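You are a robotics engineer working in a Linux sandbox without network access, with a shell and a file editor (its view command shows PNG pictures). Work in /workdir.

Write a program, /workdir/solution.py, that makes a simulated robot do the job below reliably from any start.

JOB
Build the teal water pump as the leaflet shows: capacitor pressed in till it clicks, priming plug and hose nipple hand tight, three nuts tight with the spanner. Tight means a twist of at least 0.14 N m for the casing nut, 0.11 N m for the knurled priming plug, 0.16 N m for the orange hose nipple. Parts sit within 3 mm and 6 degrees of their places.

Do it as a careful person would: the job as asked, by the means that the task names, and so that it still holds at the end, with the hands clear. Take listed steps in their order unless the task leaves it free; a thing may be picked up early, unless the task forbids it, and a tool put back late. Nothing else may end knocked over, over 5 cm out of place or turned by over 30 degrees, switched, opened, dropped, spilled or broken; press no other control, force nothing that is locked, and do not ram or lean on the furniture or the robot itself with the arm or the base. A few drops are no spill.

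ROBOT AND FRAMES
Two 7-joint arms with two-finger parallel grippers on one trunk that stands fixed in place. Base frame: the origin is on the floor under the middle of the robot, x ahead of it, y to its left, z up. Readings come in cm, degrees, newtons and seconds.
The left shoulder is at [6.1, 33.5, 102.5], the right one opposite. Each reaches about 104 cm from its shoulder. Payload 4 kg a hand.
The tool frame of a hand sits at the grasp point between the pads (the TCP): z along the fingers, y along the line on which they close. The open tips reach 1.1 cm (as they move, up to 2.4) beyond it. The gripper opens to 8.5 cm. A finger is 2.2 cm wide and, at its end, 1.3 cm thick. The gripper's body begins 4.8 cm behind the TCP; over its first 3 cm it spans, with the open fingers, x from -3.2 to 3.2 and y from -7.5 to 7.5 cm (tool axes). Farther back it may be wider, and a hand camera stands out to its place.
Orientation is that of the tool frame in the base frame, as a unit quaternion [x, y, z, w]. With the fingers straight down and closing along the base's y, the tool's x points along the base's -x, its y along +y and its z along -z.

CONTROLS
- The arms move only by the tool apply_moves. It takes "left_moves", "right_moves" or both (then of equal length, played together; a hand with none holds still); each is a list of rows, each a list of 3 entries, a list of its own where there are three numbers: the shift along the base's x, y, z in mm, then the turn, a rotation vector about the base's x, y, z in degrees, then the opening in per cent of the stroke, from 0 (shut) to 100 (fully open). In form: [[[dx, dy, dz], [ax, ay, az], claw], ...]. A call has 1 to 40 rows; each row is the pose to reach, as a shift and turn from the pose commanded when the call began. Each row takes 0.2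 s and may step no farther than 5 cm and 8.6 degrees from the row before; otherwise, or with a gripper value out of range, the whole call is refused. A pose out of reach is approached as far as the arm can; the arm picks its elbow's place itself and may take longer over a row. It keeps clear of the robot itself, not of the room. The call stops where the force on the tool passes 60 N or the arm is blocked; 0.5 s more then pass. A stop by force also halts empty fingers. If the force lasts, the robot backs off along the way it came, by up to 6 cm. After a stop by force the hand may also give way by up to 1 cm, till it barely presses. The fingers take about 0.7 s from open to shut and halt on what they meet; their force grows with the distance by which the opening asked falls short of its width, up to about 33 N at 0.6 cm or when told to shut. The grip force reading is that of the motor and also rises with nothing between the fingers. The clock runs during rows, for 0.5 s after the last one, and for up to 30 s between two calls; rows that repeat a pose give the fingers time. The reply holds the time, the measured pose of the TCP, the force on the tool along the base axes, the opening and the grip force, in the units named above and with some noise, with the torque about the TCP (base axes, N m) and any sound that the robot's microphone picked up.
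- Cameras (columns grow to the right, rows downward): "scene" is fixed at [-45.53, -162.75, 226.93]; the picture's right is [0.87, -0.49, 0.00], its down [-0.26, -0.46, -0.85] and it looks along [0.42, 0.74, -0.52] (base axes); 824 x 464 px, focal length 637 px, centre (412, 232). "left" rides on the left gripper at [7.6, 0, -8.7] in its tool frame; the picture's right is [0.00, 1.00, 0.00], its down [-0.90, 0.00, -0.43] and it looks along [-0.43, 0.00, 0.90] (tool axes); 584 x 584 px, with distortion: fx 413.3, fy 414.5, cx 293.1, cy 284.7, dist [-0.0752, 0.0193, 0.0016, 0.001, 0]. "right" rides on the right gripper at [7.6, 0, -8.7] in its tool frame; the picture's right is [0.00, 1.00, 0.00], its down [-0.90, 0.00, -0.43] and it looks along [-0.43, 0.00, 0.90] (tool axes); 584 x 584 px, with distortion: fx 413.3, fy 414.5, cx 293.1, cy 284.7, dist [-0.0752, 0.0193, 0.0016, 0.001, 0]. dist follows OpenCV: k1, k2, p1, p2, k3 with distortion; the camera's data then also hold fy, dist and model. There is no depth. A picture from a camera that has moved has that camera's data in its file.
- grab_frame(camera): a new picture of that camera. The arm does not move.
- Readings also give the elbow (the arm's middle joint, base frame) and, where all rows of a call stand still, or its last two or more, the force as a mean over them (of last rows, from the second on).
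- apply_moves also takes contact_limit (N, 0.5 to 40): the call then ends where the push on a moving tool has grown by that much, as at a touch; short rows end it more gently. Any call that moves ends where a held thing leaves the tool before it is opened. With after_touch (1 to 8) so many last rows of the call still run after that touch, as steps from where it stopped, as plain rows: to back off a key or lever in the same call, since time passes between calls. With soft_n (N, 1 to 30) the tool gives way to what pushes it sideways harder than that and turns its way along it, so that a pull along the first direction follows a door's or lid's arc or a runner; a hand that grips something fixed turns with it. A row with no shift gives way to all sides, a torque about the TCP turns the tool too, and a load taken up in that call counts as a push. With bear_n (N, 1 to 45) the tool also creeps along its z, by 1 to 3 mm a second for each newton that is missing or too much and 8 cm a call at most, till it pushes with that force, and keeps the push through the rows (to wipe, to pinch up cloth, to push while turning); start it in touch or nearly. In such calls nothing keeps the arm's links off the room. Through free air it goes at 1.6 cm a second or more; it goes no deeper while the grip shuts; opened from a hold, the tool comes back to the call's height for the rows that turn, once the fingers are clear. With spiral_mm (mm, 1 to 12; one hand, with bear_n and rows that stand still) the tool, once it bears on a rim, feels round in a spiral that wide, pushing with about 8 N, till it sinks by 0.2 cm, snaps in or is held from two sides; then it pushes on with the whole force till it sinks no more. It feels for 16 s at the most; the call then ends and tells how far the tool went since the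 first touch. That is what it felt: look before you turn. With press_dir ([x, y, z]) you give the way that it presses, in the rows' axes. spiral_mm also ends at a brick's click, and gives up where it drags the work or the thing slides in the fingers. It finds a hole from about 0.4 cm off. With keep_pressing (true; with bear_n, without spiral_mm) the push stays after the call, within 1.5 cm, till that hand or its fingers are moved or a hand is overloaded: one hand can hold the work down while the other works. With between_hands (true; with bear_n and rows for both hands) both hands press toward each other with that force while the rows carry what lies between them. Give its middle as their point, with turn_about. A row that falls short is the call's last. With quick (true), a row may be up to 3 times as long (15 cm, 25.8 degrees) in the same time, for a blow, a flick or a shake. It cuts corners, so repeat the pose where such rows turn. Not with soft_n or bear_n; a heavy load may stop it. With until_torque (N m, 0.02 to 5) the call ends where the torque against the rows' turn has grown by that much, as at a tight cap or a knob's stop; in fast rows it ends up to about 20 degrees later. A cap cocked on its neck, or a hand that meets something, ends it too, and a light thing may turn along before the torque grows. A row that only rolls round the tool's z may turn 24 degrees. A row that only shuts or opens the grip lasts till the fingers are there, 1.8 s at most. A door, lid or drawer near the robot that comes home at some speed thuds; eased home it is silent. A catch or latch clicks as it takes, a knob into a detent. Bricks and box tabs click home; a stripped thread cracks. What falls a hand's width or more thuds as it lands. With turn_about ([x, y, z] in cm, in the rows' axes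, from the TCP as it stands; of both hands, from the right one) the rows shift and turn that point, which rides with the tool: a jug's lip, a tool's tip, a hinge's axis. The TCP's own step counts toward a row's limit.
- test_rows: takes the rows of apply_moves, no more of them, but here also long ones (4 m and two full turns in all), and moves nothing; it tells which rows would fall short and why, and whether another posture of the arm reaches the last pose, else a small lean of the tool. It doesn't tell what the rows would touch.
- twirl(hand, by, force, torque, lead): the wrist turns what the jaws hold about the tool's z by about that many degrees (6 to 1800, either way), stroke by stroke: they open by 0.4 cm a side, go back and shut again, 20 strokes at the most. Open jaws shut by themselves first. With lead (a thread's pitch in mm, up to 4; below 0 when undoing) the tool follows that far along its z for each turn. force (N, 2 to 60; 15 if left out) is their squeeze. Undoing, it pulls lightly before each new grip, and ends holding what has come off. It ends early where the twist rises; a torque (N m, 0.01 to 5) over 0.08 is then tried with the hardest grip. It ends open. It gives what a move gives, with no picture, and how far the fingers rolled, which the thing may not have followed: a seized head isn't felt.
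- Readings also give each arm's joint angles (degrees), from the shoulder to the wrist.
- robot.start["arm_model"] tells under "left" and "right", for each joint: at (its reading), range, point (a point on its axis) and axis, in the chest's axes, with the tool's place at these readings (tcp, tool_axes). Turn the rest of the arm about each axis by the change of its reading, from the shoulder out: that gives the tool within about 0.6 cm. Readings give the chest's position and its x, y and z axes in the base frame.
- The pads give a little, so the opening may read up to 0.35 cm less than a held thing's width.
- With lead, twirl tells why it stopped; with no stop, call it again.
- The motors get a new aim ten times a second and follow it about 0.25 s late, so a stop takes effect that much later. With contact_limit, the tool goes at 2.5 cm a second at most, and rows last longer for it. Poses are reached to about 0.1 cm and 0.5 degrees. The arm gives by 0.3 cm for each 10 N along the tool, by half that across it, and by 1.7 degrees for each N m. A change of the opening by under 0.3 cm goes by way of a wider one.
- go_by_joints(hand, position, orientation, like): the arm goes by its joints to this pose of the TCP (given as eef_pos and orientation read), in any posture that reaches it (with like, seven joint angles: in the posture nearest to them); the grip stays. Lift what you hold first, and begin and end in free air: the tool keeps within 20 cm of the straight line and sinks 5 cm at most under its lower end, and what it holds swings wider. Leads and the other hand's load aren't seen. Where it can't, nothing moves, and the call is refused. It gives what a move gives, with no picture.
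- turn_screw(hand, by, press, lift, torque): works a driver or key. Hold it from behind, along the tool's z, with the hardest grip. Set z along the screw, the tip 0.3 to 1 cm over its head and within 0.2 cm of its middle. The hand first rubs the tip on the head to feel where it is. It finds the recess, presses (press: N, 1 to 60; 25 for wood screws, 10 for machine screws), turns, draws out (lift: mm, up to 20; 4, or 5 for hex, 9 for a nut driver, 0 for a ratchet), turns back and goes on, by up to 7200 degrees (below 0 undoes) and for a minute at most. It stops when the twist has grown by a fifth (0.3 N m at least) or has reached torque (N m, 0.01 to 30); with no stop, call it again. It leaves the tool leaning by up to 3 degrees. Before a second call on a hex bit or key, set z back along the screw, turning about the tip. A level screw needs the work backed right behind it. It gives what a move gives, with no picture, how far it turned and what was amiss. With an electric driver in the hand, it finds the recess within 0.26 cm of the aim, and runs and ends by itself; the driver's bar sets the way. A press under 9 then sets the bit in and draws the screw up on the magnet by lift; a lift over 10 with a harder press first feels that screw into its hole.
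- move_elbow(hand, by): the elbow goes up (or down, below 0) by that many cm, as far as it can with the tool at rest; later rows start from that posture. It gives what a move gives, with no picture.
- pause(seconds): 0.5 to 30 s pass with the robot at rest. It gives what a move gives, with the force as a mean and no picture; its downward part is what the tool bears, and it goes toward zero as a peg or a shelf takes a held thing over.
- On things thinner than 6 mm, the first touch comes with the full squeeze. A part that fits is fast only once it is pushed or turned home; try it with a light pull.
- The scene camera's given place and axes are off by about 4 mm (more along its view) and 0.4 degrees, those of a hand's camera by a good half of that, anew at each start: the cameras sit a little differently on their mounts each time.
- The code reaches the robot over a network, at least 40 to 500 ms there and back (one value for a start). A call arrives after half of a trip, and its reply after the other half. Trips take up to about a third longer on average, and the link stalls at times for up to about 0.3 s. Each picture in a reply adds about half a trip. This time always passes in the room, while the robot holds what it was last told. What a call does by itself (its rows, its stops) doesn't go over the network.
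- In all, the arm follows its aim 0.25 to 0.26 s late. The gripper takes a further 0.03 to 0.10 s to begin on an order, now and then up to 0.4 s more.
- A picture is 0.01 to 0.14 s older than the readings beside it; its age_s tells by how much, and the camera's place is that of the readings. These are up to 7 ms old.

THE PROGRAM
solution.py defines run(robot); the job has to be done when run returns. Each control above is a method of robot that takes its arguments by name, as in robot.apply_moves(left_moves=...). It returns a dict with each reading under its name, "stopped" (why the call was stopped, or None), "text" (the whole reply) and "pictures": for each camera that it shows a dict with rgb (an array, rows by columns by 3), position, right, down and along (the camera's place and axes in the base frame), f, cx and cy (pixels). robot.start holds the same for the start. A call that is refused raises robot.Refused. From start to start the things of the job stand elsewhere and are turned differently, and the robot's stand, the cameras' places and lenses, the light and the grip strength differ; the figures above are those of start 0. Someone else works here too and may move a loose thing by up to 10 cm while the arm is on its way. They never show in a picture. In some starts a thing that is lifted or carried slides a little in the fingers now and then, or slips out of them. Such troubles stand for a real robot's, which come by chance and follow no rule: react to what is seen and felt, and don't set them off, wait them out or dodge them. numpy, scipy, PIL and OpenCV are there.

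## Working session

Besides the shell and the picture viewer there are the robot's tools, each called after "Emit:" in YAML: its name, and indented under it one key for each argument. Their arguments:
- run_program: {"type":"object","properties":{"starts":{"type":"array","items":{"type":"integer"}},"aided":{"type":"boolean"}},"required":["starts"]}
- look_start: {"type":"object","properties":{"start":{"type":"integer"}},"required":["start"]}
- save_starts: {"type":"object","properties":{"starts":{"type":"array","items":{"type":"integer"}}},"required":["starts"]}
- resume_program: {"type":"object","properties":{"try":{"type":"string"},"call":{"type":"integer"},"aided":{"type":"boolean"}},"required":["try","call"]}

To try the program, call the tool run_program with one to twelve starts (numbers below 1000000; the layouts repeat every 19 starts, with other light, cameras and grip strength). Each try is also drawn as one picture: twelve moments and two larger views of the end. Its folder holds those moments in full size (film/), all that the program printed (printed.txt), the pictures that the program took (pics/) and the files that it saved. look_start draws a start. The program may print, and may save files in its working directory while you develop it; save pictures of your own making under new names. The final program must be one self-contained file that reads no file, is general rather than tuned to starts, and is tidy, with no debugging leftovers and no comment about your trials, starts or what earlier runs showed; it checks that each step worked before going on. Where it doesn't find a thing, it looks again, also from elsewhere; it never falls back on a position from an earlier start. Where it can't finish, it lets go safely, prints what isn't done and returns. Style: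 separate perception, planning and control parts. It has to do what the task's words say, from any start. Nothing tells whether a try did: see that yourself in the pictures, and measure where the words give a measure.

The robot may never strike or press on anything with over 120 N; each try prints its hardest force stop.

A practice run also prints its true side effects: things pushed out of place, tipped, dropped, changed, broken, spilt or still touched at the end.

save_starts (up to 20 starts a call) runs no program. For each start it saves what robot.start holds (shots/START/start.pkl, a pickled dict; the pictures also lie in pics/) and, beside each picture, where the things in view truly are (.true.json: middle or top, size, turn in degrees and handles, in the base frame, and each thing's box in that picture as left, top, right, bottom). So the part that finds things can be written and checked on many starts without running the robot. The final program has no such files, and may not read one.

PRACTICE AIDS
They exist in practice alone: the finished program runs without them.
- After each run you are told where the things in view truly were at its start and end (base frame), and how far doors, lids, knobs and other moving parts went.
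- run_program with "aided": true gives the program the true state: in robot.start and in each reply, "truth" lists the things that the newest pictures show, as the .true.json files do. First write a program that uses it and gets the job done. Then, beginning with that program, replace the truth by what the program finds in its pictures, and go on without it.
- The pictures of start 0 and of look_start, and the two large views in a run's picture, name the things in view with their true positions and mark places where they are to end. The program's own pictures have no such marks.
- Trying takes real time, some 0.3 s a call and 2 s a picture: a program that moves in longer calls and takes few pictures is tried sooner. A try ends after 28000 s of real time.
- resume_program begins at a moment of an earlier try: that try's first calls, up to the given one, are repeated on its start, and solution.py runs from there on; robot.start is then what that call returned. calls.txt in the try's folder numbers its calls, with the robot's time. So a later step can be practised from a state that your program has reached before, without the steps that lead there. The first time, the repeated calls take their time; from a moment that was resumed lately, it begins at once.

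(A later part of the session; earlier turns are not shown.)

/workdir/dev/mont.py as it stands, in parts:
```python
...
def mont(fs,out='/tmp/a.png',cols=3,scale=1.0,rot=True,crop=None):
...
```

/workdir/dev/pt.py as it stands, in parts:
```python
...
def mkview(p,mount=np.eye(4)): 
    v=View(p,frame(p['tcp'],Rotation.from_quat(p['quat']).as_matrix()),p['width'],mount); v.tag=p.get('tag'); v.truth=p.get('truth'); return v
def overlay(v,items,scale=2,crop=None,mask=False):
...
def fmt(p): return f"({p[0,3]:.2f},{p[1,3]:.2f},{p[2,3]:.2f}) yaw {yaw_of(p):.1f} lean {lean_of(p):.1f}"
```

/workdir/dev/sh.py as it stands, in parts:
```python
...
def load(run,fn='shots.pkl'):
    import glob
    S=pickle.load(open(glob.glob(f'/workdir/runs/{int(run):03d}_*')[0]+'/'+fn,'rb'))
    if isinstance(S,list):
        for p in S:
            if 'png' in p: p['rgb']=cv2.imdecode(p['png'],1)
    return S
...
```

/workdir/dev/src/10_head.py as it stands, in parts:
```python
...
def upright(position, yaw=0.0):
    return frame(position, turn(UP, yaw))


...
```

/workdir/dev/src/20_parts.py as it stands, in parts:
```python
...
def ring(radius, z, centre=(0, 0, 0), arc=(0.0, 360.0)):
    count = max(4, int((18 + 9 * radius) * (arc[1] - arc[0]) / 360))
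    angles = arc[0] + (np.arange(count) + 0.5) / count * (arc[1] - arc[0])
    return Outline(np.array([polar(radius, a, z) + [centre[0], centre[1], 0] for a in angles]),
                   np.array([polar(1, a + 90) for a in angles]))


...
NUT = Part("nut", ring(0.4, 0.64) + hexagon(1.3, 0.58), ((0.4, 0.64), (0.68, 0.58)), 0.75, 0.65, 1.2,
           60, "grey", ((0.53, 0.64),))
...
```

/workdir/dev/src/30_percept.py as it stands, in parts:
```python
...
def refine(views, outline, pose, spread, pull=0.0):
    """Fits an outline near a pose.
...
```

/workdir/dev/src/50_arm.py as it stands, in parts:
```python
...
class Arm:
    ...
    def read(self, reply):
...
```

```bash
cd /workdir; cat dev/src/40_plan.py dev/src/50_arm.py dev/src/60_job.py
```

```text
# ======================================================================================
# Planning
# ======================================================================================

CAMERA_AT = np.array([7.6, 0.0, -8.7])
CAMERA_LOOK = unit([-0.43, 0.0, 0.903])
LEVEL_TILT = 25.5           # at this lean of the hand its camera looks straight down
WRIST_BACK = 30.95
WRIST_REACH = 72.3


def view_pose(target, distance, yaw=0.0, tilt=LEVEL_TILT):
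    """The hand's pose from which its camera looks at a point."""
    axes = hand_axes(yaw, tilt)
    return frame(target - axes @ (distance * CAMERA_LOOK + CAMERA_AT), axes)


@dataclass
class Grip:
    """Where the fingers take a part: its width there, and the height of the tips' lowest corner."""
    width: float
    low: float
    tilt: float = 0.0
    depth: float = 0.4      # how far behind the tips the pads cross the part's axis
    spare: float = 1.6      # how much wider the fingers open

    def pose(self, foot, yaw, tilt=None):
        tilt = self.tilt if tilt is None else tilt
        axes = hand_axes(yaw, tilt)
        height = self.low + self.depth * np.cos(np.radians(tilt)) + 1.1 * np.sin(np.radians(abs(tilt)))
        return frame(foot + UP * height - axes[:, 2] * (tip_reach(self.width) - self.depth), axes)


GRIPS = {
    "cup": Grip(3.68, 3.9, 20, 0.95, 2.3),
    "capacitor": Grip(3.0, 3.1, 25, 1.1),
    "rotor": Grip(1.2, 9.4, 28, 1.6, 2.0),
    "bearing": Grip(3.2, 0.15),
    "end shield": Grip(4.1, 2.13),
    "gasket": Grip(1.0, -0.45, spare=0.7),
    "shaft seal": Grip(2.4, 0.3),
    "impeller": Grip(5.8, 0.08, spare=1.4),
    "casing": Grip(3.5, 4.55, 22, 0.55),
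    "nut": Grip(1.3, 0.1, spare=1.0),
    "priming plug": Grip(2.2, 1.05),
    "hose nipple": Grip(3.3, 1.2),
    "spanner": Grip(1.15, -0.1),
}


def between(start, end, share):
    rotation = Rotation.from_rotvec(turn_between(start, end) * share, degrees=True).as_matrix()
    return frame(start[:3, 3] + share * (end[:3, 3] - start[:3, 3]), rotation @ start[:3, :3])


class Kinematics:
    """The arm's chain of joints, to choose postures with the elbow up and inboard."""

    def __init__(self, model, chest):
        self.rest, self.range = np.array(model["at"]), np.array(model["range"])
        self.points, self.axes = np.array(model["point"]) + chest, unit(model["axis"])
        self.tool = frame(np.array(model["tcp"]) + chest, np.array(model["tool_axes"]).T)
        self.shoulder = self.points[1]

    def forward(self, angles):
        rotations = Rotation.from_rotvec(self.axes * (angles - self.rest)[:, None], degrees=True).as_matrix()
        link, points, axes = np.eye(4), [], []
        for point, axis, rotation in zip(self.points, self.axes, rotations):
            points.append(place(link, point))
            axes.append(link[:3, :3] @ axis)
            link = link @ frame(point - rotation @ point, rotation)
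        return link @ self.tool, np.array(points), np.array(axes)

    def correction(self, angles, pose, joints):
        """The least change of some joints that brings the tool to a pose, and the miss before it."""
        tool, points, axes = self.forward(angles)
        miss = np.r_[pose[:3, 3] - tool[:3, 3], 30 * np.radians(turn_between(tool, pose))]
        jacobian = np.c_[np.cross(axes, tool[:3, 3] - points), 30 * axes].T * joints
        step = np.degrees(jacobian.T @ np.linalg.solve(jacobian @ jacobian.T + 2 * np.eye(6), miss))
        return step * min(1, 20 / (np.abs(step).max() + 1e-9)), np.abs(miss).max()

    def solve(self, pose, swivel):
        angles = np.array([0, 45, swivel, 60, 0, 60, np.clip(-yaw_of(pose), -165, 165)], float)
        for _ in range(80):
            step, miss = self.correction(angles, pose, np.arange(7) != 2)
            if miss < 0.05:
                return angles
            angles = np.clip(angles + step, self.range[:, 0] + 2, self.range[:, 1] - 2)
        return None

    def elbow_swing(self, angles, poses):
        """How far the elbow gets outboard of the shoulder while the tool goes through the poses."""
        here, points, _ = self.forward(angles)
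        widest = points[3, 1]
        for pose in poses:
            count = 1 + int(np.linalg.norm(turn_between(here, pose)) / 5 + np.linalg.norm((pose - here)[:3, 3]) / 2)
            for k in range(count):
                angles = angles + self.correction(angles, between(here, pose, (k + 1) / count), 1)[0]
            here = pose
            widest = max(widest, self.forward(angles)[1][3, 1])
        return widest - self.shoulder[1]

    def posture(self, pose, ahead=()):
        """Joint angles for a pose that keep the elbow inboard, also through the poses ahead."""
        for swivel in range(10, 80, 10):
            angles = self.solve(pose, swivel)
            if angles is not None and self.elbow_swing(angles, ahead) < 3.0:
                return angles
        return None

    def stretch(self, pose):
        return float(np.linalg.norm(place(pose, [0, 0, -WRIST_BACK]) - self.shoulder))

    def reaches(self, pose):
        return self.stretch(pose) < WRIST_REACH

    def heading(self, point):
        return bearing_of(point - self.shoulder)

    def within_reach(self, pose):
        """The pose, drawn toward the shoulder on its level as far as needed."""
        while not self.reaches(pose):
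            pose = shifted(pose, polar(-0.2, self.heading(pose[:3, 3])))
        return pose


# ======================================================================================
# Control
# ======================================================================================

STROKE = 8.5
ELBOW_ROOM = 8.0


class Arm:
    """The left arm, moved by absolute poses."""

    def __init__(self, robot):
        self.robot = robot
        self.kinematics = Kinematics(robot.start["arm_model"]["left"],
                                     np.array(robot.start["chest position"]))
        self.mount = np.eye(4)
        self.opening = STROKE
        self.heard = ""
        self.read(robot.start)
        self.aim = self.pose

    def read(self, reply):
        self.reply = reply
        self.pose = frame(reply["left_eef_pos"], Rotation.from_quat(reply["left_orientation"]).as_matrix())
        self.width = reply["left_width"]
        self.angles = np.array(reply["left_joint angles"])
        self.force = np.array(reply["left_force"])
        self.torque = np.array(reply["left_wrist_torque"])
        self.stopped = reply["stopped"]
        self.heard += reply["text"]
        return self.stopped

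    def call(self, control, **arguments):
        stopped = self.read(getattr(self.robot, control)(**arguments))
        if control != "pause":
            self.aim = self.pose
        return stopped

    def play(self, steps, **options):
        """Runs rows given as (shift, turn, opening) from the commanded pose."""
        rows = [[[float(v) for v in np.multiply(shift, 10)], [float(v) for v in rotation],
                 float(np.clip(100 * opening / STROKE, 0, 100))] for shift, rotation, opening in steps]
        poses = [frame(self.aim[:3, 3] + shift,
                       Rotation.from_rotvec(rotation, degrees=True).as_matrix() @ self.aim[:3, :3])
                 for shift, rotation, _ in steps]
        if self.kinematics.elbow_swing(self.angles, poses) > ELBOW_ROOM:
            raise Failed("the elbow would swing out too far")
        goal, self.opening = poses[-1], steps[-1][2]
        stopped = self.call("apply_moves", left_moves=rows, **options)
        slack = 0.17 + 0.03 * np.linalg.norm(self.force)
        if (not stopped and np.linalg.norm(goal[:3, 3] - self.pose[:3, 3]) < slack
                and np.linalg.norm(turn_between(goal, self.pose)) < 1.0):
            self.aim = goal
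        return stopped

    def step(self, shift=(0, 0, 0), rotation=(0, 0, 0), pace=3.0, spin=6.0, hold=0, opening=None, **options):
        """Shifts and turns the hand in a straight line, by at most pace and spin a row."""
        shift, rotation = np.array(shift, float), np.array(rotation, float)
        opening = self.opening if opening is None else opening
        count = int(np.ceil(max(np.linalg.norm(shift) / pace, np.linalg.norm(rotation) / spin, 1e-6)))
        count = min(count, 40 - hold)
        shares = [min(1, (k + 1) / count) for k in range(count + hold)]
        return self.play([(shift * s, rotation * s, opening) for s in shares], **options)

    def move(self, pose, **options):
        return self.step(pose[:3, 3] - self.aim[:3, 3], turn_between(self.aim, pose), **options)

    def follow(self, waypoints, **options):
        """Runs through (pose, opening) pairs, one to a row."""
        return self.play([(pose[:3, 3] - self.aim[:3, 3], turn_between(self.aim, pose), opening)
                          for pose, opening in waypoints], **options)

    def settle(self, pose, within=0.04, tries=6):
        """Moves to a pose and works off the error that the joints' friction leaves."""
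        self.move(pose, pace=1.5, hold=3)
        for _ in range(tries):
            miss, twist = pose[:3, 3] - self.pose[:3, 3], turn_between(self.pose, pose)
            if self.stopped or (np.linalg.norm(miss * [1, 1, 0.5]) < within and np.linalg.norm(twist) < 0.4):
                break
            self.step(0.6 * miss, twist if np.linalg.norm(twist) > 0.3 else 0 * twist, hold=3)

    def swing(self, pose, ahead=()):
        """Goes to a pose in free air by the joints, which also renews the posture."""
        angles = self.kinematics.posture(pose, ahead)
        if angles is None:
            raise Failed("a place is out of the arm's reach")
        self.call("go_by_joints", hand="left", position=pose[:3, 3].tolist(),
                  orientation=Rotation.from_matrix(pose[:3, :3]).as_quat().tolist(), like=angles.tolist())
        if not self.stopped:
            self.aim = pose

    def travel(self, pose, clear, ahead=()):
        """Goes up to the clear height, across, and down to the pose."""
        def aloft(at):
            return self.kinematics.within_reach(raised(at, max(0.0, clear - at[2, 3])))

        if self.pose[2, 3] < clear - 0.5:
            self.move(aloft(self.pose))
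        self.swing(aloft(pose), [pose, *ahead])
        if np.linalg.norm(self.pose[:3, 3] - pose[:3, 3]) > 0.3:
            self.move(pose)

    def grip(self, opening):
        self.step(opening=opening, hold=2)
        return self.width

    def wait(self, seconds=0.5):
        self.call("pause", seconds=seconds)

    def look(self):
        self.wait()
        picture = self.robot.grab_frame(camera="left")["pictures"]["left"]
        return View(picture, self.pose, self.width, self.mount)


# ======================================================================================
# The job
# ======================================================================================

BENCH_GUESS = 74.0
WORK_AREA = (46.0, 91.0, -4.0, 61.0)
LOOSE = (HOUSING, CASING, SHIELD, GASKET, IMPELLER, ROTOR, SPANNER, BEARING, NIPPLE, CAPACITOR, SEAL, PLUG)


class Job:
    def __init__(self, robot):
        self.arm = Arm(robot)
        self.bench = BENCH_GUESS
        self.where = {}

    def survey(self):
        arm = self.arm
        arm.call("go_by_joints", hand="right", position=[37, -35, 108], orientation=[0, 1, 0, 0])
        views = []
        for x, y, distance, yaw, tilt in ((54, 42, 36, 0, 25), (70, 44, 36, 0, 25), (76, 32, 34, 0, 55),
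                                          (66, 30, 37, 60, 15), (60, 30, 37, 0, 0), (66, 24, 37, -65, 15),
                                          (68, 14, 36, 0, 25), (52, 14, 32, 0, 25)):
            arm.swing(arm.kinematics.within_reach(view_pose(np.array([x, y, self.bench]), distance, yaw, tilt)))
            views.append(arm.look())
        arm.mount = calibrate(views)
        for view in views:
            view.correct(arm.mount)
        level = [views[k] for k in (0, 1, 6, 7)]
        taken = []
        for part in LOOSE:
            found = detect(level, part, self.bench + part.rest, WORK_AREA, taken, rise=0.3)
            say(part.name, ' | '.join(fmt(p) + f' s{s:.2f}' for p, s in found[:2]))
            self.where[part.name] = found[0][0]
            taken.append((found[0][0], part.radius))
        found = detect(level, NUT, self.bench + NUT.rest, WORK_AREA, taken, rise=0.3)
        say('nut', ' | '.join(fmt(p) + f' s{s:.2f}' for p, s in found[:4]))
        self.nuts = [p for p, s in found[:3]]
```

```bash
cd /workdir; cat dev/hooks.py dev/x.py dev/e.py dev/build.sh dev/lg.sh dev/sh.py dev/pt.py
```

```text
# ---------------------------------------------------------------- dev hooks
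import pickle, time as _time, os as _os, traceback as _tb
DEV = dict(n=0, shots=[], verbose=True, t0=_time.time())
def fmt(p): return f"({p[0,3]:.2f},{p[1,3]:.2f},{p[2,3]:.2f}) y{yaw_of(p):.1f} l{lean_of(p):.1f}"
_LOG=open('log.txt','w')
def log(*a):
    print(*a,file=_LOG,flush=True)
def say(*a):
    print(*a); log(*a)
class Spy:
    def __init__(s, robot): s.r = robot; s.start = robot.start; s.Refused = robot.Refused
    def __getattr__(s, name):
        f = getattr(s.r, name)
        def g(**kw):
            r = f(**kw); DEV['n'] += 1
            if name == 'grab_frame':
                p = dict(r['pictures'][kw['camera']]); l = DEV['last']
                p.update(tcp=l['left_eef_pos'], quat=l['left_orientation'], width=l['left_width'], tag=str(DEV['n']), truth=r.get('truth'))
                p['png']=cv2.imencode('.jpg',p.pop('rgb'),[1,97])[1]
                DEV['shots'].append(p); log(f"#{DEV['n']} picture {len(DEV['shots'])-1}")
                if DEV.get('truth') and r.get('truth'): log('   T', '; '.join(f"{t['name'].split()[-1]} {t['centre']} y{t.get('yaw')} t{t.get('tilt')}" for t in (r['truth']['things'] if isinstance(r['truth'],dict) else r['truth']) if any(k in t['name'] for k in DEV['truth'])))
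            elif 'left_eef_pos' in r:
                DEV['last'] = r
                if name=='pause' and not DEV.get('pauses'): return r
                extra = ' | '.join(l for l in r['text'].split('\n') if not l.startswith(('t:', 'left_', 'right_', 'chest', 'left joints', 'truth','stops so far','hardest')))
                R = Rotation.from_quat(r['left_orientation']).as_matrix()
                o = {k: v for k, v in kw.items() if k not in ('left_moves', 'position', 'orientation', 'like', 'hand')}
                last=kw['left_moves'][-1] if 'left_moves' in kw else None
                cmd=f"[{len(kw['left_moves'])}] {np.round(last[0],1).tolist()} r{np.linalg.norm(last[1]):.1f} c{last[2]:.0f}" if last else ''
                log(f"#{DEV['n']} {name[:5]} {cmd} {o or ''} t{r['t']} R{_time.time()-DEV['t0']:.0f} -> {r['left_eef_pos']} y{bearing_of(R[:,0]):.1f} l{np.degrees(np.arccos(np.clip(-R[2,2],-1,1))):.1f} F{r['left_force']} T{r['left_wrist_torque']} w{r['left_width']} g{r['left_grip_force']} q3,4={r['left_joint angles'][2]:.0f},{r['left_joint angles'][3]:.0f} e{r['left_elbow'][1]:.0f} {extra}".replace(', ',','))
            return r
        return g
def _state(job):
    a=job.arm
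    return dict(job={k:v for k,v in job.__dict__.items() if k not in ('arm','views')}, kin=a.kinematics.__dict__, mount=a.mount, opening=a.opening, aim=a.aim, n=DEV['n'])
def checkpoint(job, name):
    pickle.dump(_state(job), open(f'ck_{name}.pkl', 'wb')); say(f"CHECKPOINT {name} call {DEV['n']} t{DEV['last']['t']} real {_time.time()-DEV['t0']:.0f}")
def restore(robot, fn, n=None):
    st = pickle.load(open(fn, 'rb')); DEV['n'] = n or st['n']
    if n: st.pop('aim')
    arm = Arm.__new__(Arm); arm.robot = robot; arm.kinematics = Kinematics.__new__(Kinematics); arm.kinematics.__dict__.update(st['kin'])
    arm.mount = st['mount']; arm.opening = st['opening']; arm.heard = ''
    arm.read(robot.start if 'left_eef_pos' in robot.start else robot.pause(seconds=0.5))
    arm.aim=st.get('aim',arm.pose)
    job = Job.__new__(Job); job.arm = arm; job.__dict__.update(st['job']); return job
def dev_run(robot, body):
    spy = Spy(robot); DEV['last'] = robot.start
    try: body(spy)
    except Exception: say(_tb.format_exc())
    finally:
        pickle.dump(DEV['shots'], open('shots.pkl', 'wb')); say('real', round(_time.time()-DEV['t0']), 'calls', DEV['n'])
def rel(t): return f"p{np.round(t[:3,3],2)} r{np.round(turn_between(np.eye(4),t),1)}"
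def spot(job,part,P,r=1.5):
    v=job.arm.look(); f=detect([v],part,P[2,3],(P[0,3]-r,P[0,3]+r,P[1,3]-r,P[1,3]+r),count=3)
    if not f or f[0][1]<0.35:
        f=detect([v],part,P[2,3],(P[0,3]-11,P[0,3]+11,P[1,3]-11,P[1,3]+11),count=5); say('MOVED?')
    say('  spot',part.name,fmt(f[0][0]),round(f[0][1],2)); return f[0][0]
def pick(job,part,yaw,clear=95,off=(0,0,0),lift=5,P=None,tilt=None):
    a=job.arm; G=GRIPS[part.name]; P=job.where[part.name] if P is None else P
    gp=lambda P: G.pose(P[:3,3]+off,yaw(P) if callable(yaw) else yaw,tilt)
    a.travel(raised(gp(P),4+max(0,part.height-G.low)),clear); a.grip(min(8.5,G.width+G.spare))
    for k in range(3):
        Q=spot(job,part,P); d=gap(P,Q); P=Q
        if d<0.5: break
        a.move(raised(gp(P),4+max(0,part.height-G.low)))
    a.move(raised(gp(P),1),pace=1.5); a.settle(gp(P),0.06); a.grip(0)
    held=inverse(a.pose)@P
    a.step(UP*lift,pace=1.0)
    return inhand(job,part,held)
def inhand(job,part,held,spread=(.3,.3,.15,4,4,0)):
    a=job.arm; v=a.look(); P=a.pose@held
    sp=list(spread); sp[5]=5 if part.period else 0
    Q,s=refine([v],part.outline,P,sp,pull=0.01)
    say('  inhand',part.name,'d',np.round(Q[:3,3]-P[:3,3],2),np.round(turn_between(P,Q),1),round(s,2),'prior score',agreement([v],part.outline,P).round(2),'w',a.width)
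    return held,inverse(a.pose)@Q
def pump(job,outline,v=None):
    v=v or job.arm.look(); H,s=refine([v],outline,job.where['housing'],(.4,.4,0,0,0,3)); say('  pump',fmt(H),round(s,2)); job.where['housing']=H; return H
def drag(job,x,y,yaw,clear=95,outline=HOUSING.outline):
    a=job.arm; H=job.where['housing']; G=GRIPS['cup']; gp=lambda H:G.pose(place(H,CUP*[1,1,0]),yaw_of(H))
    a.travel(gp(H)@frame((0,0,-7)),clear); a.grip(G.width+G.spare); H=pump(job,outline)
    a.move(gp(H),pace=1.5); a.grip(0); T=upright((x,y,H[2,3]),yaw)
    a.move(gp(T),pace=0.5,spin=3,hold=2); a.grip(G.width+G.spare); a.move(a.aim@frame((0,0,-7))); job.where['housing']=T; return pump(job,outline)
def lower(job,dz,limit=8,pace=0.12):
    a=job.arm; z0=a.pose[2,3]; a.step(-UP*dz,pace=pace,contact_limit=limit); say(f'  lowered {z0-a.pose[2,3]:.2f} of {dz:.2f} F{a.force}',(a.stopped or '')[:40]); return a.stopped
def run(robot): dev_run(robot, body)
def shaft(job,H,v=None,z=3.0):
    v=v or job.arm.look(); P,s=refine([v],SHAFT_END,H@frame(UP*z),(.3,.3,0,0,0,15)); say('  shaft',fmt(inverse(H)@P),round(s,2)); return P
RIM=HOUSING_RIM+STUDS
def over(job,part,held,z,outline,clear=96,off=(0,0,0),yaw=0):
    a=job.arm; H=job.where['housing']; T=H@upright(UP*z+off,yaw)@inverse(held)
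    L=turned(shifted(T,(-7,0,2)),-15,T[:3,3]+(-7,0,2),(0,1,0)) if lean_of(T)>170 else shifted(T,(-5,0,2))
    a.travel(L,clear); v=a.look(); H=pump(job,outline,v)
    P=a.pose@held; Q,s=refine([v],part.outline,P,(.3,.3,.1,2,2,4 if part.period else 0),pull=0.01); h2=inverse(a.pose)@Q
    say('  inhand',part.name,rel(inverse(held)@h2),round(s,2))
    return H,h2
def down(job,H,h,*dzs):
    a=job.arm
    for dz in dzs:
        lower(job,dz,6); say('   ',fmt(inverse(H)@a.pose@h))
        if a.stopped: break
    lower(job,0.8,12,0.06); say('   ',fmt(inverse(H)@a.pose@h))
def seat(job,part,H,z,v=None):
    v=v or job.arm.look(); P,s=refine([v],part.outline,H@frame(UP*z),(.3,.3,.5,2,2,2 if part.period else 0),pull=0.005); say('  seat',part.name,fmt(inverse(H)@P),round(s,2))
def overview(job):
    a=job.arm; a.travel(view_pose(job.where['housing'][:3,3]+UP*13,19),96); return a.look()
TOP=STUDS+SHIELD.outline.moved(frame(UP*10.8))
FULL=STUDS+CASING.outline.moved(frame(UP*12.58))
def stud(H,ang,z=0): return place(H,polar(5.6,ang,z))
def arc(pose,c,a0,a1,n,op,dz=0): return [(raised(turned(pose,a0+(a1-a0)*(k+1)/n,c),dz*(k+1)/n),op) for k in range(n)]
def twist(a,c): return a.torque[2]+np.cross(a.pose[:3,3]-c,a.force)[2]/100
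def body(robot):
    job=restore(robot,'/workdir/runs/018_start0/ck_nut24.pkl',408); a=job.arm; B=74.03
    DEV['truth']=['casing nut','spanner','housing']; DEV['pauses']=True
    H=job.where['housing']; h2=job.h2
    c=place(a.pose,h2[:3,3]); ny=yaw_of(a.pose)
    a.grip(1.9); a.step(UP*6)
    P=job.where['spanner']; G=Grip(1.15,-0.3); gp=lambda P:G.pose(place(P,[7.6,0,0]),yaw_of(P)+180)
    a.travel(raised(gp(P),3),97); a.grip(2.4); v=a.look(); P,s=refine([v],SPANNER.outline,P,(.3,.3,0,0,0,2)); say(fmt(P),s)
    a.move(raised(gp(P),1)); a.settle(gp(P),0.06,2); a.grip(0); held=inverse(a.pose)@P
    a.step(UP*3,pace=1); held,h2=inhand(job,SPANNER,held,(.2,.2,.1,1,1,2)); say(rel(h2))
    d=140+wrap(ny-140,60)
    T=lambda z,d: upright([c[0],c[1],H[2,3]+z],d)@inverse(h2)
    a.travel(shifted(T(16.5,d),polar(2.5,d)),98,[T(13.6,d),T(13.6,d-45)]); v=a.look()
    N,s=refine([v],NUT.outline+ring(0.3,1.3),upright([c[0],c[1],H[2,3]+13.58],ny),(.2,.2,0,0,0,5)); say('nut',fmt(N),s,c); c=N[:3,3]
    a.move(T(15.5,d)); a.settle(T(14.6,d),0.03,4); a.look()
    lower(job,1.4,4,0.06); say(fmt(inverse(H)@a.pose@h2)); a.look()
    job.h2=h2; job.c=c
    checkpoint(job,'span_on')
    for tq in (0.08,0.12,0.16,0.2,0.25,0.3):
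        left=yaw_of(a.pose@h2)-(d-45)
        if left<3: break
        a.step((0,0,0),(0,0,-left),spin=1.5,until_torque=tq,turn_about=[float(v) for v in (c-a.pose[:3,3])])
        say(tq,'yaw',yaw_of(a.pose@h2),'twist',twist(a,c)); a.look(); say('   rest',twist(a,c))
#!/bin/bash
# build.sh final | build.sh experiment.py
cd /workdir
if [ "$1" = final ]; then cat dev/src/*.py > solution.py; else cat dev/src/*.py dev/hooks.py dev/x.py "$1" > solution.py; fi
python3 -m py_compile solution.py
#!/bin/bash
# lg.sh [pattern_from] : show last run's log
d=$(ls -d /workdir/runs/* | tail -1); echo $d
sed -n "/${1:-.}/,\$p" $d/log.txt | sed 's/stopped in row/row/g; s/(left hand)//g; s/the commanded pose is now the measured one/CMD=MEAS/g' | cut -c1-${2:-330}
import pickle,sys,cv2,numpy as np
sys.path.insert(0,'/workdir/dev')
from mont import mont
def load(run,fn='shots.pkl'):
    import glob
    S=pickle.load(open(glob.glob(f'/workdir/runs/{int(run):03d}_*')[0]+'/'+fn,'rb'))
    if isinstance(S,list):
        for p in S:
            if 'png' in p: p['rgb']=cv2.imdecode(p['png'],1)
    return S
if __name__=='__main__':
    S=load(sys.argv[1]); cols=int(sys.argv[2]); sc=float(sys.argv[3])
    idx=[int(i) for i in sys.argv[4].split(',')] if len(sys.argv)>4 else range(len(S))
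    crop=[int(i) for i in sys.argv[5].split(',')] if len(sys.argv)>5 else None
    ims=[]
    for i in idx:
        im=cv2.cvtColor(S[i]['rgb'],cv2.COLOR_RGB2BGR).copy()
        if crop: im=im[crop[1]:crop[3],crop[0]:crop[2]].copy()
        cv2.putText(im,f"{i} {S[i]['tag']}",(3,14),0,0.5,(0,255,255),1); ims.append(im)
    mont(ims,cols=cols,scale=sc,rot=False)
# load the program's modules for offline use
import glob,sys,pickle,time
sys.path.insert(0,'/workdir/dev')
from mont import mont
from sh import load
exec(''.join(open(f).read() for f in sorted(glob.glob('/workdir/dev/src/*.py'))))
def mkview(p,mount=np.eye(4)): 
    v=View(p,frame(p['tcp'],Rotation.from_quat(p['quat']).as_matrix()),p['width'],mount); v.tag=p.get('tag'); v.truth=p.get('truth'); return v
def overlay(v,items,scale=2,crop=None,mask=False):
    im=cv2.cvtColor(v.rgb,cv2.COLOR_RGB2BGR).copy()
    if mask: im[cv2.morphologyEx(v.clear,cv2.MORPH_GRADIENT,np.ones((2,2)))>0]=(255,0,255)
    im=cv2.resize(im,None,fx=scale,fy=scale,interpolation=cv2.INTER_CUBIC); allp=[]
    for o,pose in items:
        P,_=o.seen_from(place(inverse(pose),v.eye)); uv=(v.project(place(pose,P))+.5)*scale-.5; allp.append(uv)
        for u in uv: cv2.circle(im,tuple(np.round(u*4).astype(int)),4,(0,255,0),-1,cv2.LINE_AA,2)
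    if crop:
        c=(np.vstack(allp).min(0)+np.vstack(allp).max(0))/2; im=cv2.getRectSubPix(im,(crop,crop),(float(int(c[0])),float(int(c[1]))))
    return im
def fmt(p): return f"({p[0,3]:.2f},{p[1,3]:.2f},{p[2,3]:.2f}) yaw {yaw_of(p):.1f} lean {lean_of(p):.1f}"
```

View /workdir/start0/pics/000_scene.png

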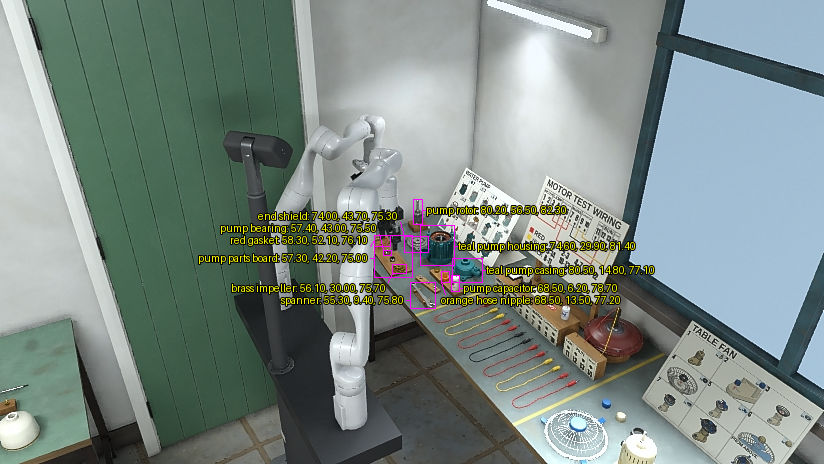

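```bash
cd /workdir; dev/lg.sh; ls runs/019_start0 runs/019_start0/* | head -60; cat runs/019_start0/printed.txt | tail -60; ls shots/0 shots/0/pics; cat shots/0/pics/*scene*.true.json | head -c 6000
```

```text
/workdir/runs/019_start0
#409 apply [3] [0.0,0.0,0.0] r0.0 c22  t689.6 R256 -> [73.62,42.54,90.26] y75.8 l0.3 F[-0.9,-0.4,-0.1] T[-0.02,0.02,0.0] w1.95 g0.1 q3,4=65,32 e30 
#410 apply [2] [0.0,0.0,60.0] r0.0 c22  t690.7 R256 -> [73.74,42.42,96.29] y75.8 l0.3 F[0.6,-1.2,-0.5] T[0.01,0.0,-0.02] w1.95 g0.1 q3,4=63,17 e34 
#411 apply [1] [-6.7,-2.2,7.4] r0.0 c22  t691.4 R257 -> [72.97,42.19,97.12] y75.8 l0.3 F[-0.2,1.1,-1.1] T[-0.03,0.02,0.03] w1.95 g0.1 q3,4=64,22 e33 
#412 go_by   t694.7 R258 -> [55.19,9.31,97.07] y86.9 l0.1 F[0.3,-1.5,0.7] T[0.01,0.02,0.02] w1.95 g0.1 q3,4=11,71 e20 
#413 apply [6] [0.0,0.0,-164.0] r0.0 c22  t696.5 R260 -> [55.26,9.36,80.62] y87.0 l0.2 F[-0.5,-0.1,-0.4] T[0.01,0.01,0.03] w1.95 g0.0 q3,4=10,84 e17 
#414 apply [3] [0.0,0.0,0.0] r0.0 c28  t697.9 R260 -> [55.26,9.38,80.62] y87.0 l0.2 F[0.4,0.3,-0.3] T[0.01,0.02,0.01] w2.45 g0.1 q3,4=10,84 e17 
#415 pause  {'seconds': 0.5} t698.9 R261 -> [55.26,9.38,80.62] y87.0 l0.2 F[-0.5,-0.5,-0.2] T[0.0,0.0,0.0] w2.45 g0.0 q3,4=10,84 e17 
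#416 picture 0
   T housing [70.8, 37.6, 81.4] y-138.0 t0; nut [60.9, 19.8, 75.5] y-82.0 t0; nut [62.1, 10.8, 75.5] y-82.0 t0; spanner [55.3, 9.4, 75.8] y-92.0 t2; rest [55.3, 9.4, 74.8] y-92.0 t0
(55.66,17.00,75.45) y-92.4 l0.0 0.5251518136650349
#417 apply [1] [1.2,0.6,-20.0] r0.8 c28  t700.1 R263 -> [55.36,9.3,78.67] y87.6 l0.3 F[0.3,0.3,0.1] T[-0.01,0.08,-0.01] w2.45 g0.1 q3,4=10,84 e17 
#418 apply [4] [0.0,0.0,-10.0] r0.0 c28  t701.4 R264 -> [55.33,9.33,77.65] y87.6 l0.3 F[0.3,0.3,0.2] T[-0.03,0.02,-0.01] w2.45 g0.0 q3,4=10,85 e17 
#419 apply [4] [0.1,0.5,-0.3] r0.0 c28  t702.8 R265 -> [55.38,9.42,77.56] y87.6 l0.3 F[0.6,0.2,0.2] T[0.02,-0.01,0.01] w2.45 g0.1 q3,4=10,85 e17 
#420 apply [3] [0.0,0.0,0.0] r0.0 c0  t704.2 R265 -> [55.38,9.42,77.56] y87.6 l0.3 F[0.4,0.3,-0.3] T[0.0,-0.03,-0.01] w1.36 g33.1 q3,4=10,85 e17 
#421 apply [3] [0.0,0.0,30.0] r0.0 c0  t705.3 R266 -> [55.35,9.5,80.61] y87.4 l0.3 F[0.1,0.3,-0.2] T[-0.01,0.0,0.0] w1.36 g32.9 q3,4=10,84 e18 
#422 pause  {'seconds': 0.5} t706.4 R267 -> [55.34,9.47,80.54] y87.6 l0.1 F[0.4,0.4,-0.2] T[-0.03,-0.03,-0.01] w1.36 g32.8 q3,4=10,84 e18 
#423 picture 1
   T housing [70.8, 37.6, 81.4] y-138.0 t0; nut [60.9, 19.8, 75.5] y-82.0 t0; nut [62.1, 10.8, 75.5] y-82.0 t0; spanner [55.4, 9.4, 78.8] y-92.0 t2; rest [55.4, 9.4, 74.8] y-92.0 t0
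  inhand spanner d [ 0.1  -0.01  0.03] [-0.4  0.1 -0.1] 0.45 prior score [0.21] w 1.36
p[7.59 0.06 2.05] r[ -0.2 179.9   0.3]
#424 apply [6] [-0.1,0.1,174.3] r0.1 c0  t708.5 R270 -> [55.32,9.44,97.95] y87.6 l0.1 F[0.3,-0.4,-0.7] T[0.0,0.02,0.0] w1.36 g32.5 q3,4=12,70 e21 
#425 go_by   t719.0 R275 -> [66.23,48.94,97.99] y-43.9 l0.3 F[0.4,0.4,-1.0] T[-0.01,0.02,0.0] w1.36 g32.9 q3,4=65,48 e31 
#426 apply [2] [0.0,0.0,-54.2] r0.0 c0  t720.0 R276 -> [66.2,48.91,92.67] y-44.0 l0.2 F[-0.1,-0.2,0.4] T[-0.03,-0.01,-0.03] w1.36 g32.8 q3,4=65,55 e29 
#427 pause  {'seconds': 0.5} t721.0 R276 -> [66.17,48.96,92.58] y-43.9 l0.3 F[0.1,0.3,-0.8] T[-0.01,0.02,0.03] w1.36 g33.0 q3,4=65,55 e29 
#428 picture 2
   T housing [70.8, 37.6, 81.4] y-138.0 t0; nut [73.5, 41.9, 87.9] y-14.0 t0; spanner [66.1, 48.9, 90.8] y137.0 t2
nut (73.24,42.02,87.64) y75.0 l0.0 0.3751767794840772 [73.41970267 41.84974153 87.74616036]
#429 apply [1] [16.2,-15.7,-10.0] r0.0 c0  t722.0 R279 -> [67.86,47.38,91.67] y-43.9 l0.2 F[-0.1,-0.1,-0.1] T[-0.06,-0.01,0.01] w1.36 g33.3 q3,4=64,52 e29 
#430 apply [4] [0.0,0.0,-9.0] r0.0 c0  t723.4 R280 -> [67.85,47.38,90.75] y-43.9 l0.3 F[0.1,0.1,-1.0] T[0.02,0.0,0.01] w1.36 g32.7 q3,4=63,53 e29 
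#431 apply [4] [-0.1,-0.1,-0.4] r0.0 c0  t724.8 R280 -> [67.87,47.38,90.69] y-43.9 l0.2 F[0.0,0.2,-1.3] T[0.0,-0.01,-0.02] w1.36 g33.0 q3,4=63,53 e29 
#432 apply [4] [-0.2,-0.1,-0.1] r0.0 c0  t726.1 R281 -> [67.87,47.38,90.7] y-43.9 l0.3 F[0.7,-0.3,0.0] T[0.0,0.01,-0.03] w1.36 g33.0 q3,4=63,53 e29 
#433 apply [4] [-0.2,-0.1,-0.1] r0.0 c0  t727.5 R282 -> [67.83,47.36,90.64] y-43.9 l0.3 F[0.5,-0.1,-1.4] T[0.01,-0.01,-0.02] w1.36 g32.5 q3,4=63,53 e29 
#434 pause  {'seconds': 0.5} t728.6 R283 -> [67.82,47.35,90.62] y-43.9 l0.3 F[0.6,0.0,-1.1] T[-0.01,0.0,0.02] w1.36 g32.9 q3,4=63,53 e29 
#435 picture 3
   T housing [70.8, 37.6, 81.4] y-138.0 t0; nut [73.5, 41.9, 87.9] y-14.0 t0; spanner [67.8, 47.3, 88.9] y137.0 t2
#436 apply [24] [-0.0,-0.0,-14.0] r0.0 c0 {'contact_limit': 4} t734.0 R295 -> [67.77,47.3,89.29] y-43.9 l0.5 F[1.7,-0.9,0.6] T[-0.14,-0.1,0.02] w1.36 g32.9 q3,4=62,55 e28 
  lowered 1.33 of 1.40 F[ 1.7 -0.9  0.6] 
(-3.10,4.72,13.25) y-176.6 l0.3
#437 pause  {'seconds': 0.5} t735.1 R298 -> [67.77,47.31,89.29] y-43.9 l0.5 F[1.7,-1.1,1.9] T[-0.15,-0.13,0.01] w1.36 g32.7 q3,4=62,55 e28 
#438 picture 4
   T housing [70.8, 37.6, 81.4] y-138.0 t0; nut [73.5, 41.9, 87.9] y-13.0 t0; spanner [67.7, 47.2, 87.6] y137.0 t7
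CHECKPOINT span_on call 438 t735.1 real 299
#439 apply [31] [0.0,0.0,0.0] r45.2 c0 {'until_torque': 0.08,'turn_about': [5.473473175349952,-5.288974232312015,-1.6547938371762285]} t737.7 R306 -> [68.52,47.95,89.36] y-51.2 l0.3 F[0.3,-1.1,0.1] T[-0.05,-0.04,0.04] w1.36 g33.1 q3,4=62,51 e30 row 6 : the torque grew by the amount asked; CMD=MEAS
0.08 yaw 128.69877628712413 twist 0.07417128223191344
#440 pause  {'seconds': 0.5} t738.8 R309 -> [68.52,47.96,89.34] y-51.2 l0.3 F[0.6,-1.0,-0.2] T[-0.04,-0.02,0.02] w1.36 g32.6 q3,4=62,51 e30 
#441 picture 5
   T housing [70.8, 37.6, 81.4] y-138.0 t0; nut [73.5, 41.9, 87.9] y-13.0 t0; spanner [68.4, 47.9, 87.7] y130.0 t7
   rest 0.03160088635962744
#442 apply [26] [0.0,0.0,0.0] r37.9 c0 {'until_torque': 0.12,'turn_about': [4.723473175349952,-5.938974232312013,-1.7047938371762257]} t747.6 R333 -> [73.19,49.59,89.38] y-89.5 l0.5 F[0.9,0.5,-1.1] T[-0.02,-0.01,0.0] w1.36 g32.8 q3,4=53,27 e36 
0.12 yaw 90.36874838304543 twist -0.06838813396755788
#443 pause  {'seconds': 0.5} t748.7 R336 -> [73.19,49.59,89.37] y-89.5 l0.5 F[0.2,0.8,-0.1] T[-0.06,-0.03,0.02] w1.36 g32.3 q3,4=53,27 e36 
#444 picture 6
   T housing [70.8, 37.6, 81.4] y-138.0 t0; nut [73.4, 41.9, 87.9] y-13.0 t0; spanner [73.1, 49.6, 87.7] y91.0 t7
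   rest 0.0044342661325763675
real 337 calls 444
runs/019_start0/calls.txt
runs/019_start0/ck_span_on.pkl
runs/019_start0/film.png
runs/019_start0/log.txt
runs/019_start0/printed.txt
runs/019_start0/shots.pkl
runs/019_start0/solution.py

runs/019_start0:
calls.txt
ck_span_on.pkl
film
film.png
log.txt
pics
printed.txt
shots.pkl
solution.py

runs/019_start0/film:
00_546s.png
01_585s.png
02_585s.png
03_626s.png
04_626s.png
05_659s.png
06_659s.png
07_695s.png
08_695s.png
09_734s.png
10_734s.png
11_749s.png

runs/019_start0/pics:
467_left.json
467_left.png
476_left.json
476_left.png
483_left.json
483_left.png
488_left.json
488_left.png
495_left.json
495_left.png
499_left.json
499_left.png
502_left.json
502_left.png
505_left.json
505_left.png
(55.66,17.00,75.45) y-92.4 l0.0 0.5251518136650349
  inhand spanner d [ 0.1  -0.01  0.03] [-0.4  0.1 -0.1] 0.45 prior score [0.21] w 1.36
p[7.59 0.06 2.05] r[ -0.2 179.9   0.3]
nut (73.24,42.02,87.64) y75.0 l0.0 0.3751767794840772 [73.41970267 41.84974153 87.74616036]
  lowered 1.33 of 1.40 F[ 1.7 -0.9  0.6] 
(-3.10,4.72,13.25) y-176.6 l0.3
CHECKPOINT span_on call 438 t735.1 real 299
0.08 yaw 128.69877628712413 twist 0.07417128223191344
   rest 0.03160088635962744
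0.12 yaw 90.36874838304543 twist -0.06838813396755788
   rest 0.0044342661325763675
real 337 calls 444
shots/0:
pics
start.pkl

shots/0/pics:
000_left.json
000_left.png
000_left.true.json
000_right.json
000_right.png
000_right.true.json
000_scene.json
000_scene.png
000_scene.true.json
{"time_s": 0.0, "things": [{"name": "teal pump housing", "centre": [74.6, 29.9, 81.4], "size": [11.6, 16.0, 14.9], "yaw": -90.0, "tilt": 0, "foot_top_z": [74.0, 88.9], "box": [420, 225, 454, 265]}, {"name": "pump rotor", "centre": [80.2, 56.5, 82.3], "size": [4.4, 4.4, 13.4], "yaw": -95.0, "tilt": 0, "foot_top_z": [75.6, 89.0], "box": [413, 199, 422, 224]}, {"name": "pump bearing", "centre": [57.4, 43.0, 75.5], "size": [3.2, 3.2, 1.0], "yaw": -96.0, "tilt": 0, "foot_top_z": [75.0, 76.0], "box": [383, 250, 391, 255]}, {"name": "end shield", "centre": [74.0, 43.7, 75.3], "size": [11.8, 11.4, 2.6], "yaw": -87.0, "tilt": 0, "foot_top_z": [74.0, 76.6], "box": [404, 236, 428, 252]}, {"name": "red gasket", "centre": [58.3, 52.1, 76.1], "size": [9.0, 9.0, 0.2], "yaw": -96.0, "tilt": 0, "foot_top_z": [76.0, 76.2], "box": [374, 235, 390, 246]}, {"name": "shaft seal", "centre": [56.8, 37.0, 75.7], "size": [2.4, 2.4, 1.4], "yaw": -96.0, "tilt": 0, "foot_top_z": [75.0, 76.4]}, {"name": "brass impeller", "centre": [56.1, 30.0, 75.7], "size": [5.8, 5.8, 1.5], "yaw": -96.0, "tilt": 0, "foot_top_z": [75.0, 76.5], "box": [392, 264, 406, 273]}, {"name": "teal pump casing", "centre": [80.5, 14.8, 77.1], "size": [13.3, 11.2, 6.2], "yaw": -101.0, "tilt": 0, "foot_top_z": [74.0, 80.2], "box": [452, 258, 482, 282]}, {"name": "pump capacitor", "centre": [68.5, 6.2, 78.7], "size": [3.0, 3.0, 5.8], "yaw": -90.0, "tilt": 0, "foot_top_z": [75.8, 81.6], "box": [451, 275, 459, 291]}, {"name": "casing nut", "centre": [60.9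, 19.8, 75.5], "size": [1.3, 1.5, 0.6], "yaw": -82.0, "tilt": 0, "foot_top_z": [75.2, 75.8]}, {"name": "casing nut", "centre": [61.5, 15.3, 75.5], "size": [1.3, 1.5, 0.6], "yaw": -82.0, "tilt": 0, "foot_top_z": [75.2, 75.8]}, {"name": "casing nut", "centre": [62.1, 10.8, 75.5], "size": [1.3, 1.5, 0.6], "yaw": -82.0, "tilt": 0, "foot_top_z": [75.2, 75.8]}, {"name": "knurled priming plug", "centre": [68.5, 19.9, 76.1], "size": [2.2, 2.2, 2.2], "yaw": -90.0, "tilt": 0, "foot_top_z": [75.0, 77.2]}, {"name": "orange hose nipple", "centre": [68.5, 13.5, 77.2], "size": [3.3, 3.3, 4.7], "yaw": -90.0, "tilt": 0, "foot_top_z": [74.9, 79.6], "box": [441, 271, 449, 282]}, {"name": "pump parts board", "centre": [57.3, 42.2, 75.0], "size": [30.0, 9.6, 2.0], "yaw": -96.0, "tilt": 0, "foot_top_z": [74.0, 76.0], "box": [374, 235, 412, 277]}, {"name": "spanner", "centre": [55.3, 9.4, 75.8], "size": [17.4, 3.0, 0.9], "yaw": -92.0, "tilt": 2, "foot_top_z": [75.3, 76.3], "handles": [[55.3, 9.3, 75.8]], "box": [410, 282, 435, 308]}]}
```

```bash
cd /workdir; python3 dev/sh.py 19 2 1 1,2,3,4; cat dev/mont.py
```

```text
import cv2,sys,glob,numpy as np
# usage: mont.py out cols scale files...
def mont(fs,out='/tmp/a.png',cols=3,scale=1.0,rot=True,crop=None):
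    ims=[]
    for f in fs:
        im=cv2.imread(f) if isinstance(f,str) else f
        if crop: im=im[crop[1]:crop[3],crop[0]:crop[2]]
        if rot and not (isinstance(f,str) and 'scene' in f): im=cv2.rotate(im,cv2.ROTATE_180)
        im=cv2.resize(im,None,fx=scale,fy=scale,interpolation=cv2.INTER_CUBIC if scale>1 else cv2.INTER_AREA)
        if isinstance(f,str): cv2.putText(im,f.split('/')[-1][:-4],(3,14),0,0.5,(0,255,255),1)
        ims.append(im)
    h=max(i.shape[0] for i in ims); w=max(i.shape[1] for i in ims)
    cols=min(cols,len(ims)); rows=(len(ims)+cols-1)//cols
    M=np.zeros((rows*h,cols*w,3),np.uint8)
    for k,i in enumerate(ims): M[(k//cols)*h:(k//cols)*h+i.shape[0],(k%cols)*w:(k%cols)*w+i.shape[1]]=i
    cv2.imwrite(out,M)
if __name__=='__main__':
    mont(sys.argv[3:],cols=int(sys.argv[1]),scale=float(sys.argv[2]))
```

View /tmp/a.png

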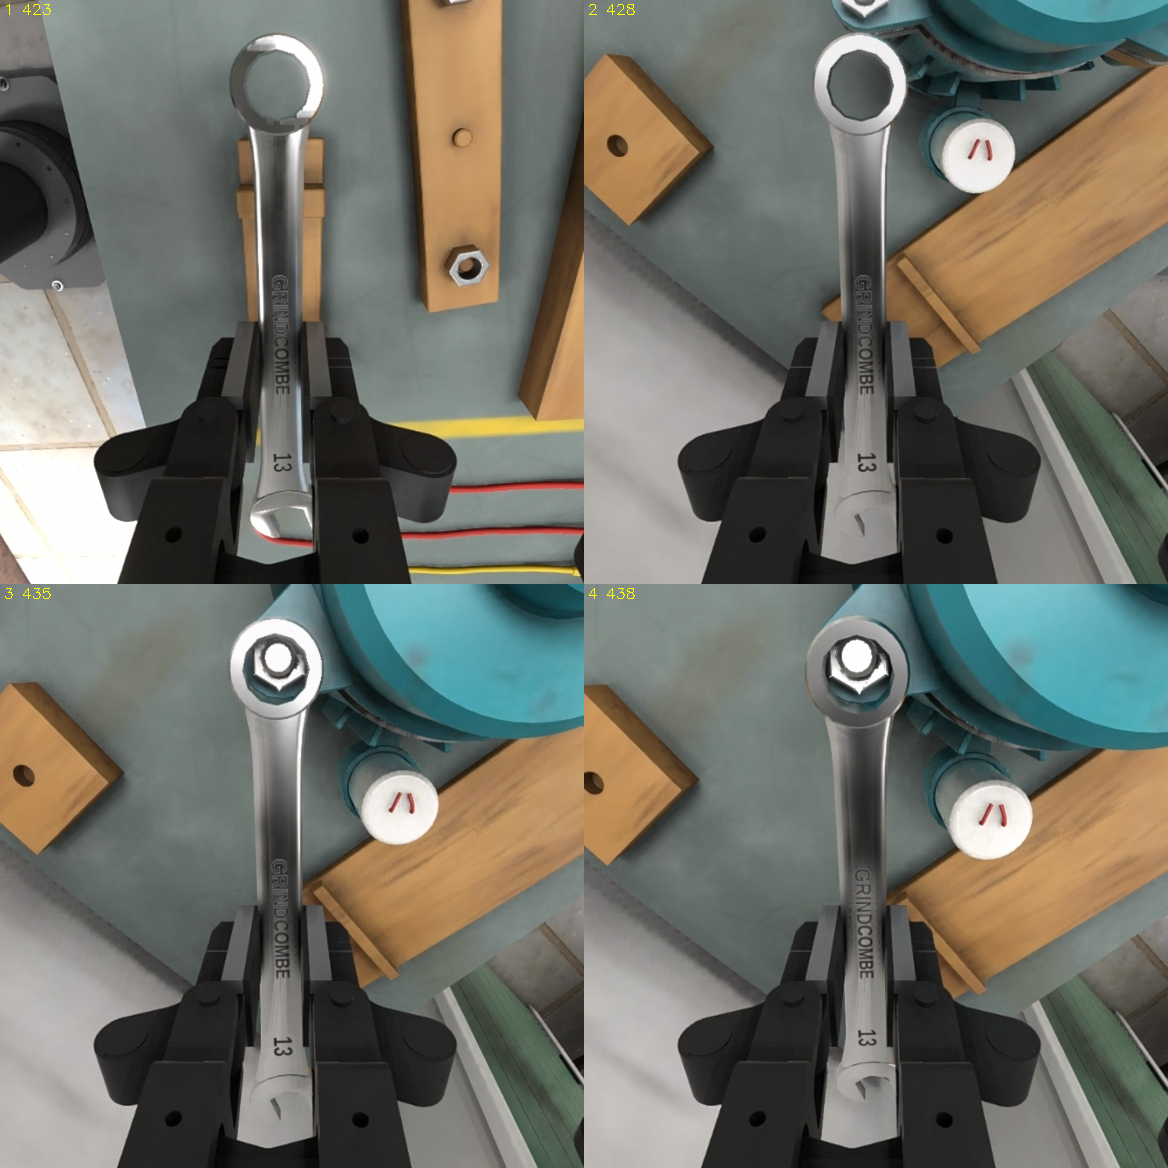

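```bash
cd /workdir; cat > /tmp/t.py <<'E'
exec(open('/workdir/dev/pt.py').read())
S=load(19); ck=pickle.load(open('/workdir/runs/019_start0/ck_span_on.pkl','rb')); m=ck['mount']; h2=ck['job']['h2']; H=ck['job']['where']['housing']
v=mkview(S[3],m); P=v.tool@h2
for r in np.arange(0.66,1.14,0.02):
    Q,s=refine([v],ring(r,0.8),P,(.1,.1,0,0,0,0)); print(round(r,2),fmt(Q),round(s,2))
c=np.array([73.42,41.85,74.03+13.58])
for nm,o in (('stud',ring(0.3,1.3)),('stud.4',ring(0.4,1.15)),('nut',NUT.outline),('all',NUT.outline+ring(0.3,1.3))):
    Q,s=refine([v],o,upright(c,76),(.25,.25,0,0,0,5)); print(nm,fmt(Q),s)
Q2,s=refine([v],ring(1.05,.8)+ring(.75,.8),P,(.1,.1,0,0,0,0))
mont([overlay(v,[(NUT.outline+ring(0.3,1.3),Q),(ring(1.05,.8)+ring(.75,.8),Q2)],6,700)],rot=False)
E
python3 /tmp/t.py
```

```text
0.66 (73.31,41.98,88.60) yaw 136.0 lean 0.0 0.44
0.68 (73.30,42.02,88.60) yaw 136.0 lean 0.0 0.36
0.7 (73.26,42.08,88.60) yaw 136.0 lean 0.0 0.5
0.72 (73.29,42.07,88.60) yaw 136.0 lean 0.0 0.81
0.74 (73.29,42.06,88.60) yaw 136.0 lean 0.0 0.78
0.76 (73.26,42.08,88.60) yaw 136.0 lean 0.0 0.43
0.78 (73.28,42.12,88.60) yaw 136.0 lean 0.0 0.32
0.8 (73.32,42.15,88.60) yaw 136.0 lean 0.0 0.27
0.82 (73.08,42.02,88.60) yaw 136.0 lean 0.0 0.33
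0.84 (73.07,42.13,88.60) yaw 136.0 lean 0.0 0.36
0.86 (73.13,42.00,88.60) yaw 136.0 lean 0.0 0.38
0.88 (73.14,42.02,88.60) yaw 136.0 lean 0.0 0.4
0.9 (73.12,42.10,88.60) yaw 136.0 lean 0.0 0.41
0.92 (73.11,42.12,88.60) yaw 136.0 lean 0.0 0.3
0.94 (73.23,41.99,88.60) yaw 136.0 lean 0.0 0.29
0.96 (73.27,41.99,88.60) yaw 136.0 lean 0.0 0.32
0.98 (73.25,42.03,88.60) yaw 136.0 lean 0.0 0.39
1.0 (73.28,42.04,88.60) yaw 136.0 lean 0.0 0.57
1.02 (73.30,42.06,88.60) yaw 136.0 lean 0.0 0.89
1.04 (73.27,42.08,88.60) yaw 136.0 lean 0.0 0.65
1.06 (73.30,42.10,88.60) yaw 136.0 lean 0.0 0.57
1.08 (73.27,42.00,88.60) yaw 136.0 lean 0.0 0.51
1.1 (73.24,42.00,88.60) yaw 136.0 lean 0.0 0.46
1.12 (73.24,41.97,88.60) yaw 136.0 lean 0.0 0.38
stud (73.46,41.85,87.61) yaw 72.5 lean 0.0 0.9314587502286328
stud.4 (73.40,41.90,87.61) yaw 68.4 lean 0.0 0.5426033645696016
nut (73.43,41.93,87.61) yaw 70.4 lean 0.0 0.401214573377258
all (73.46,41.84,87.61) yaw 79.5 lean 0.0 0.38795151927095645
```

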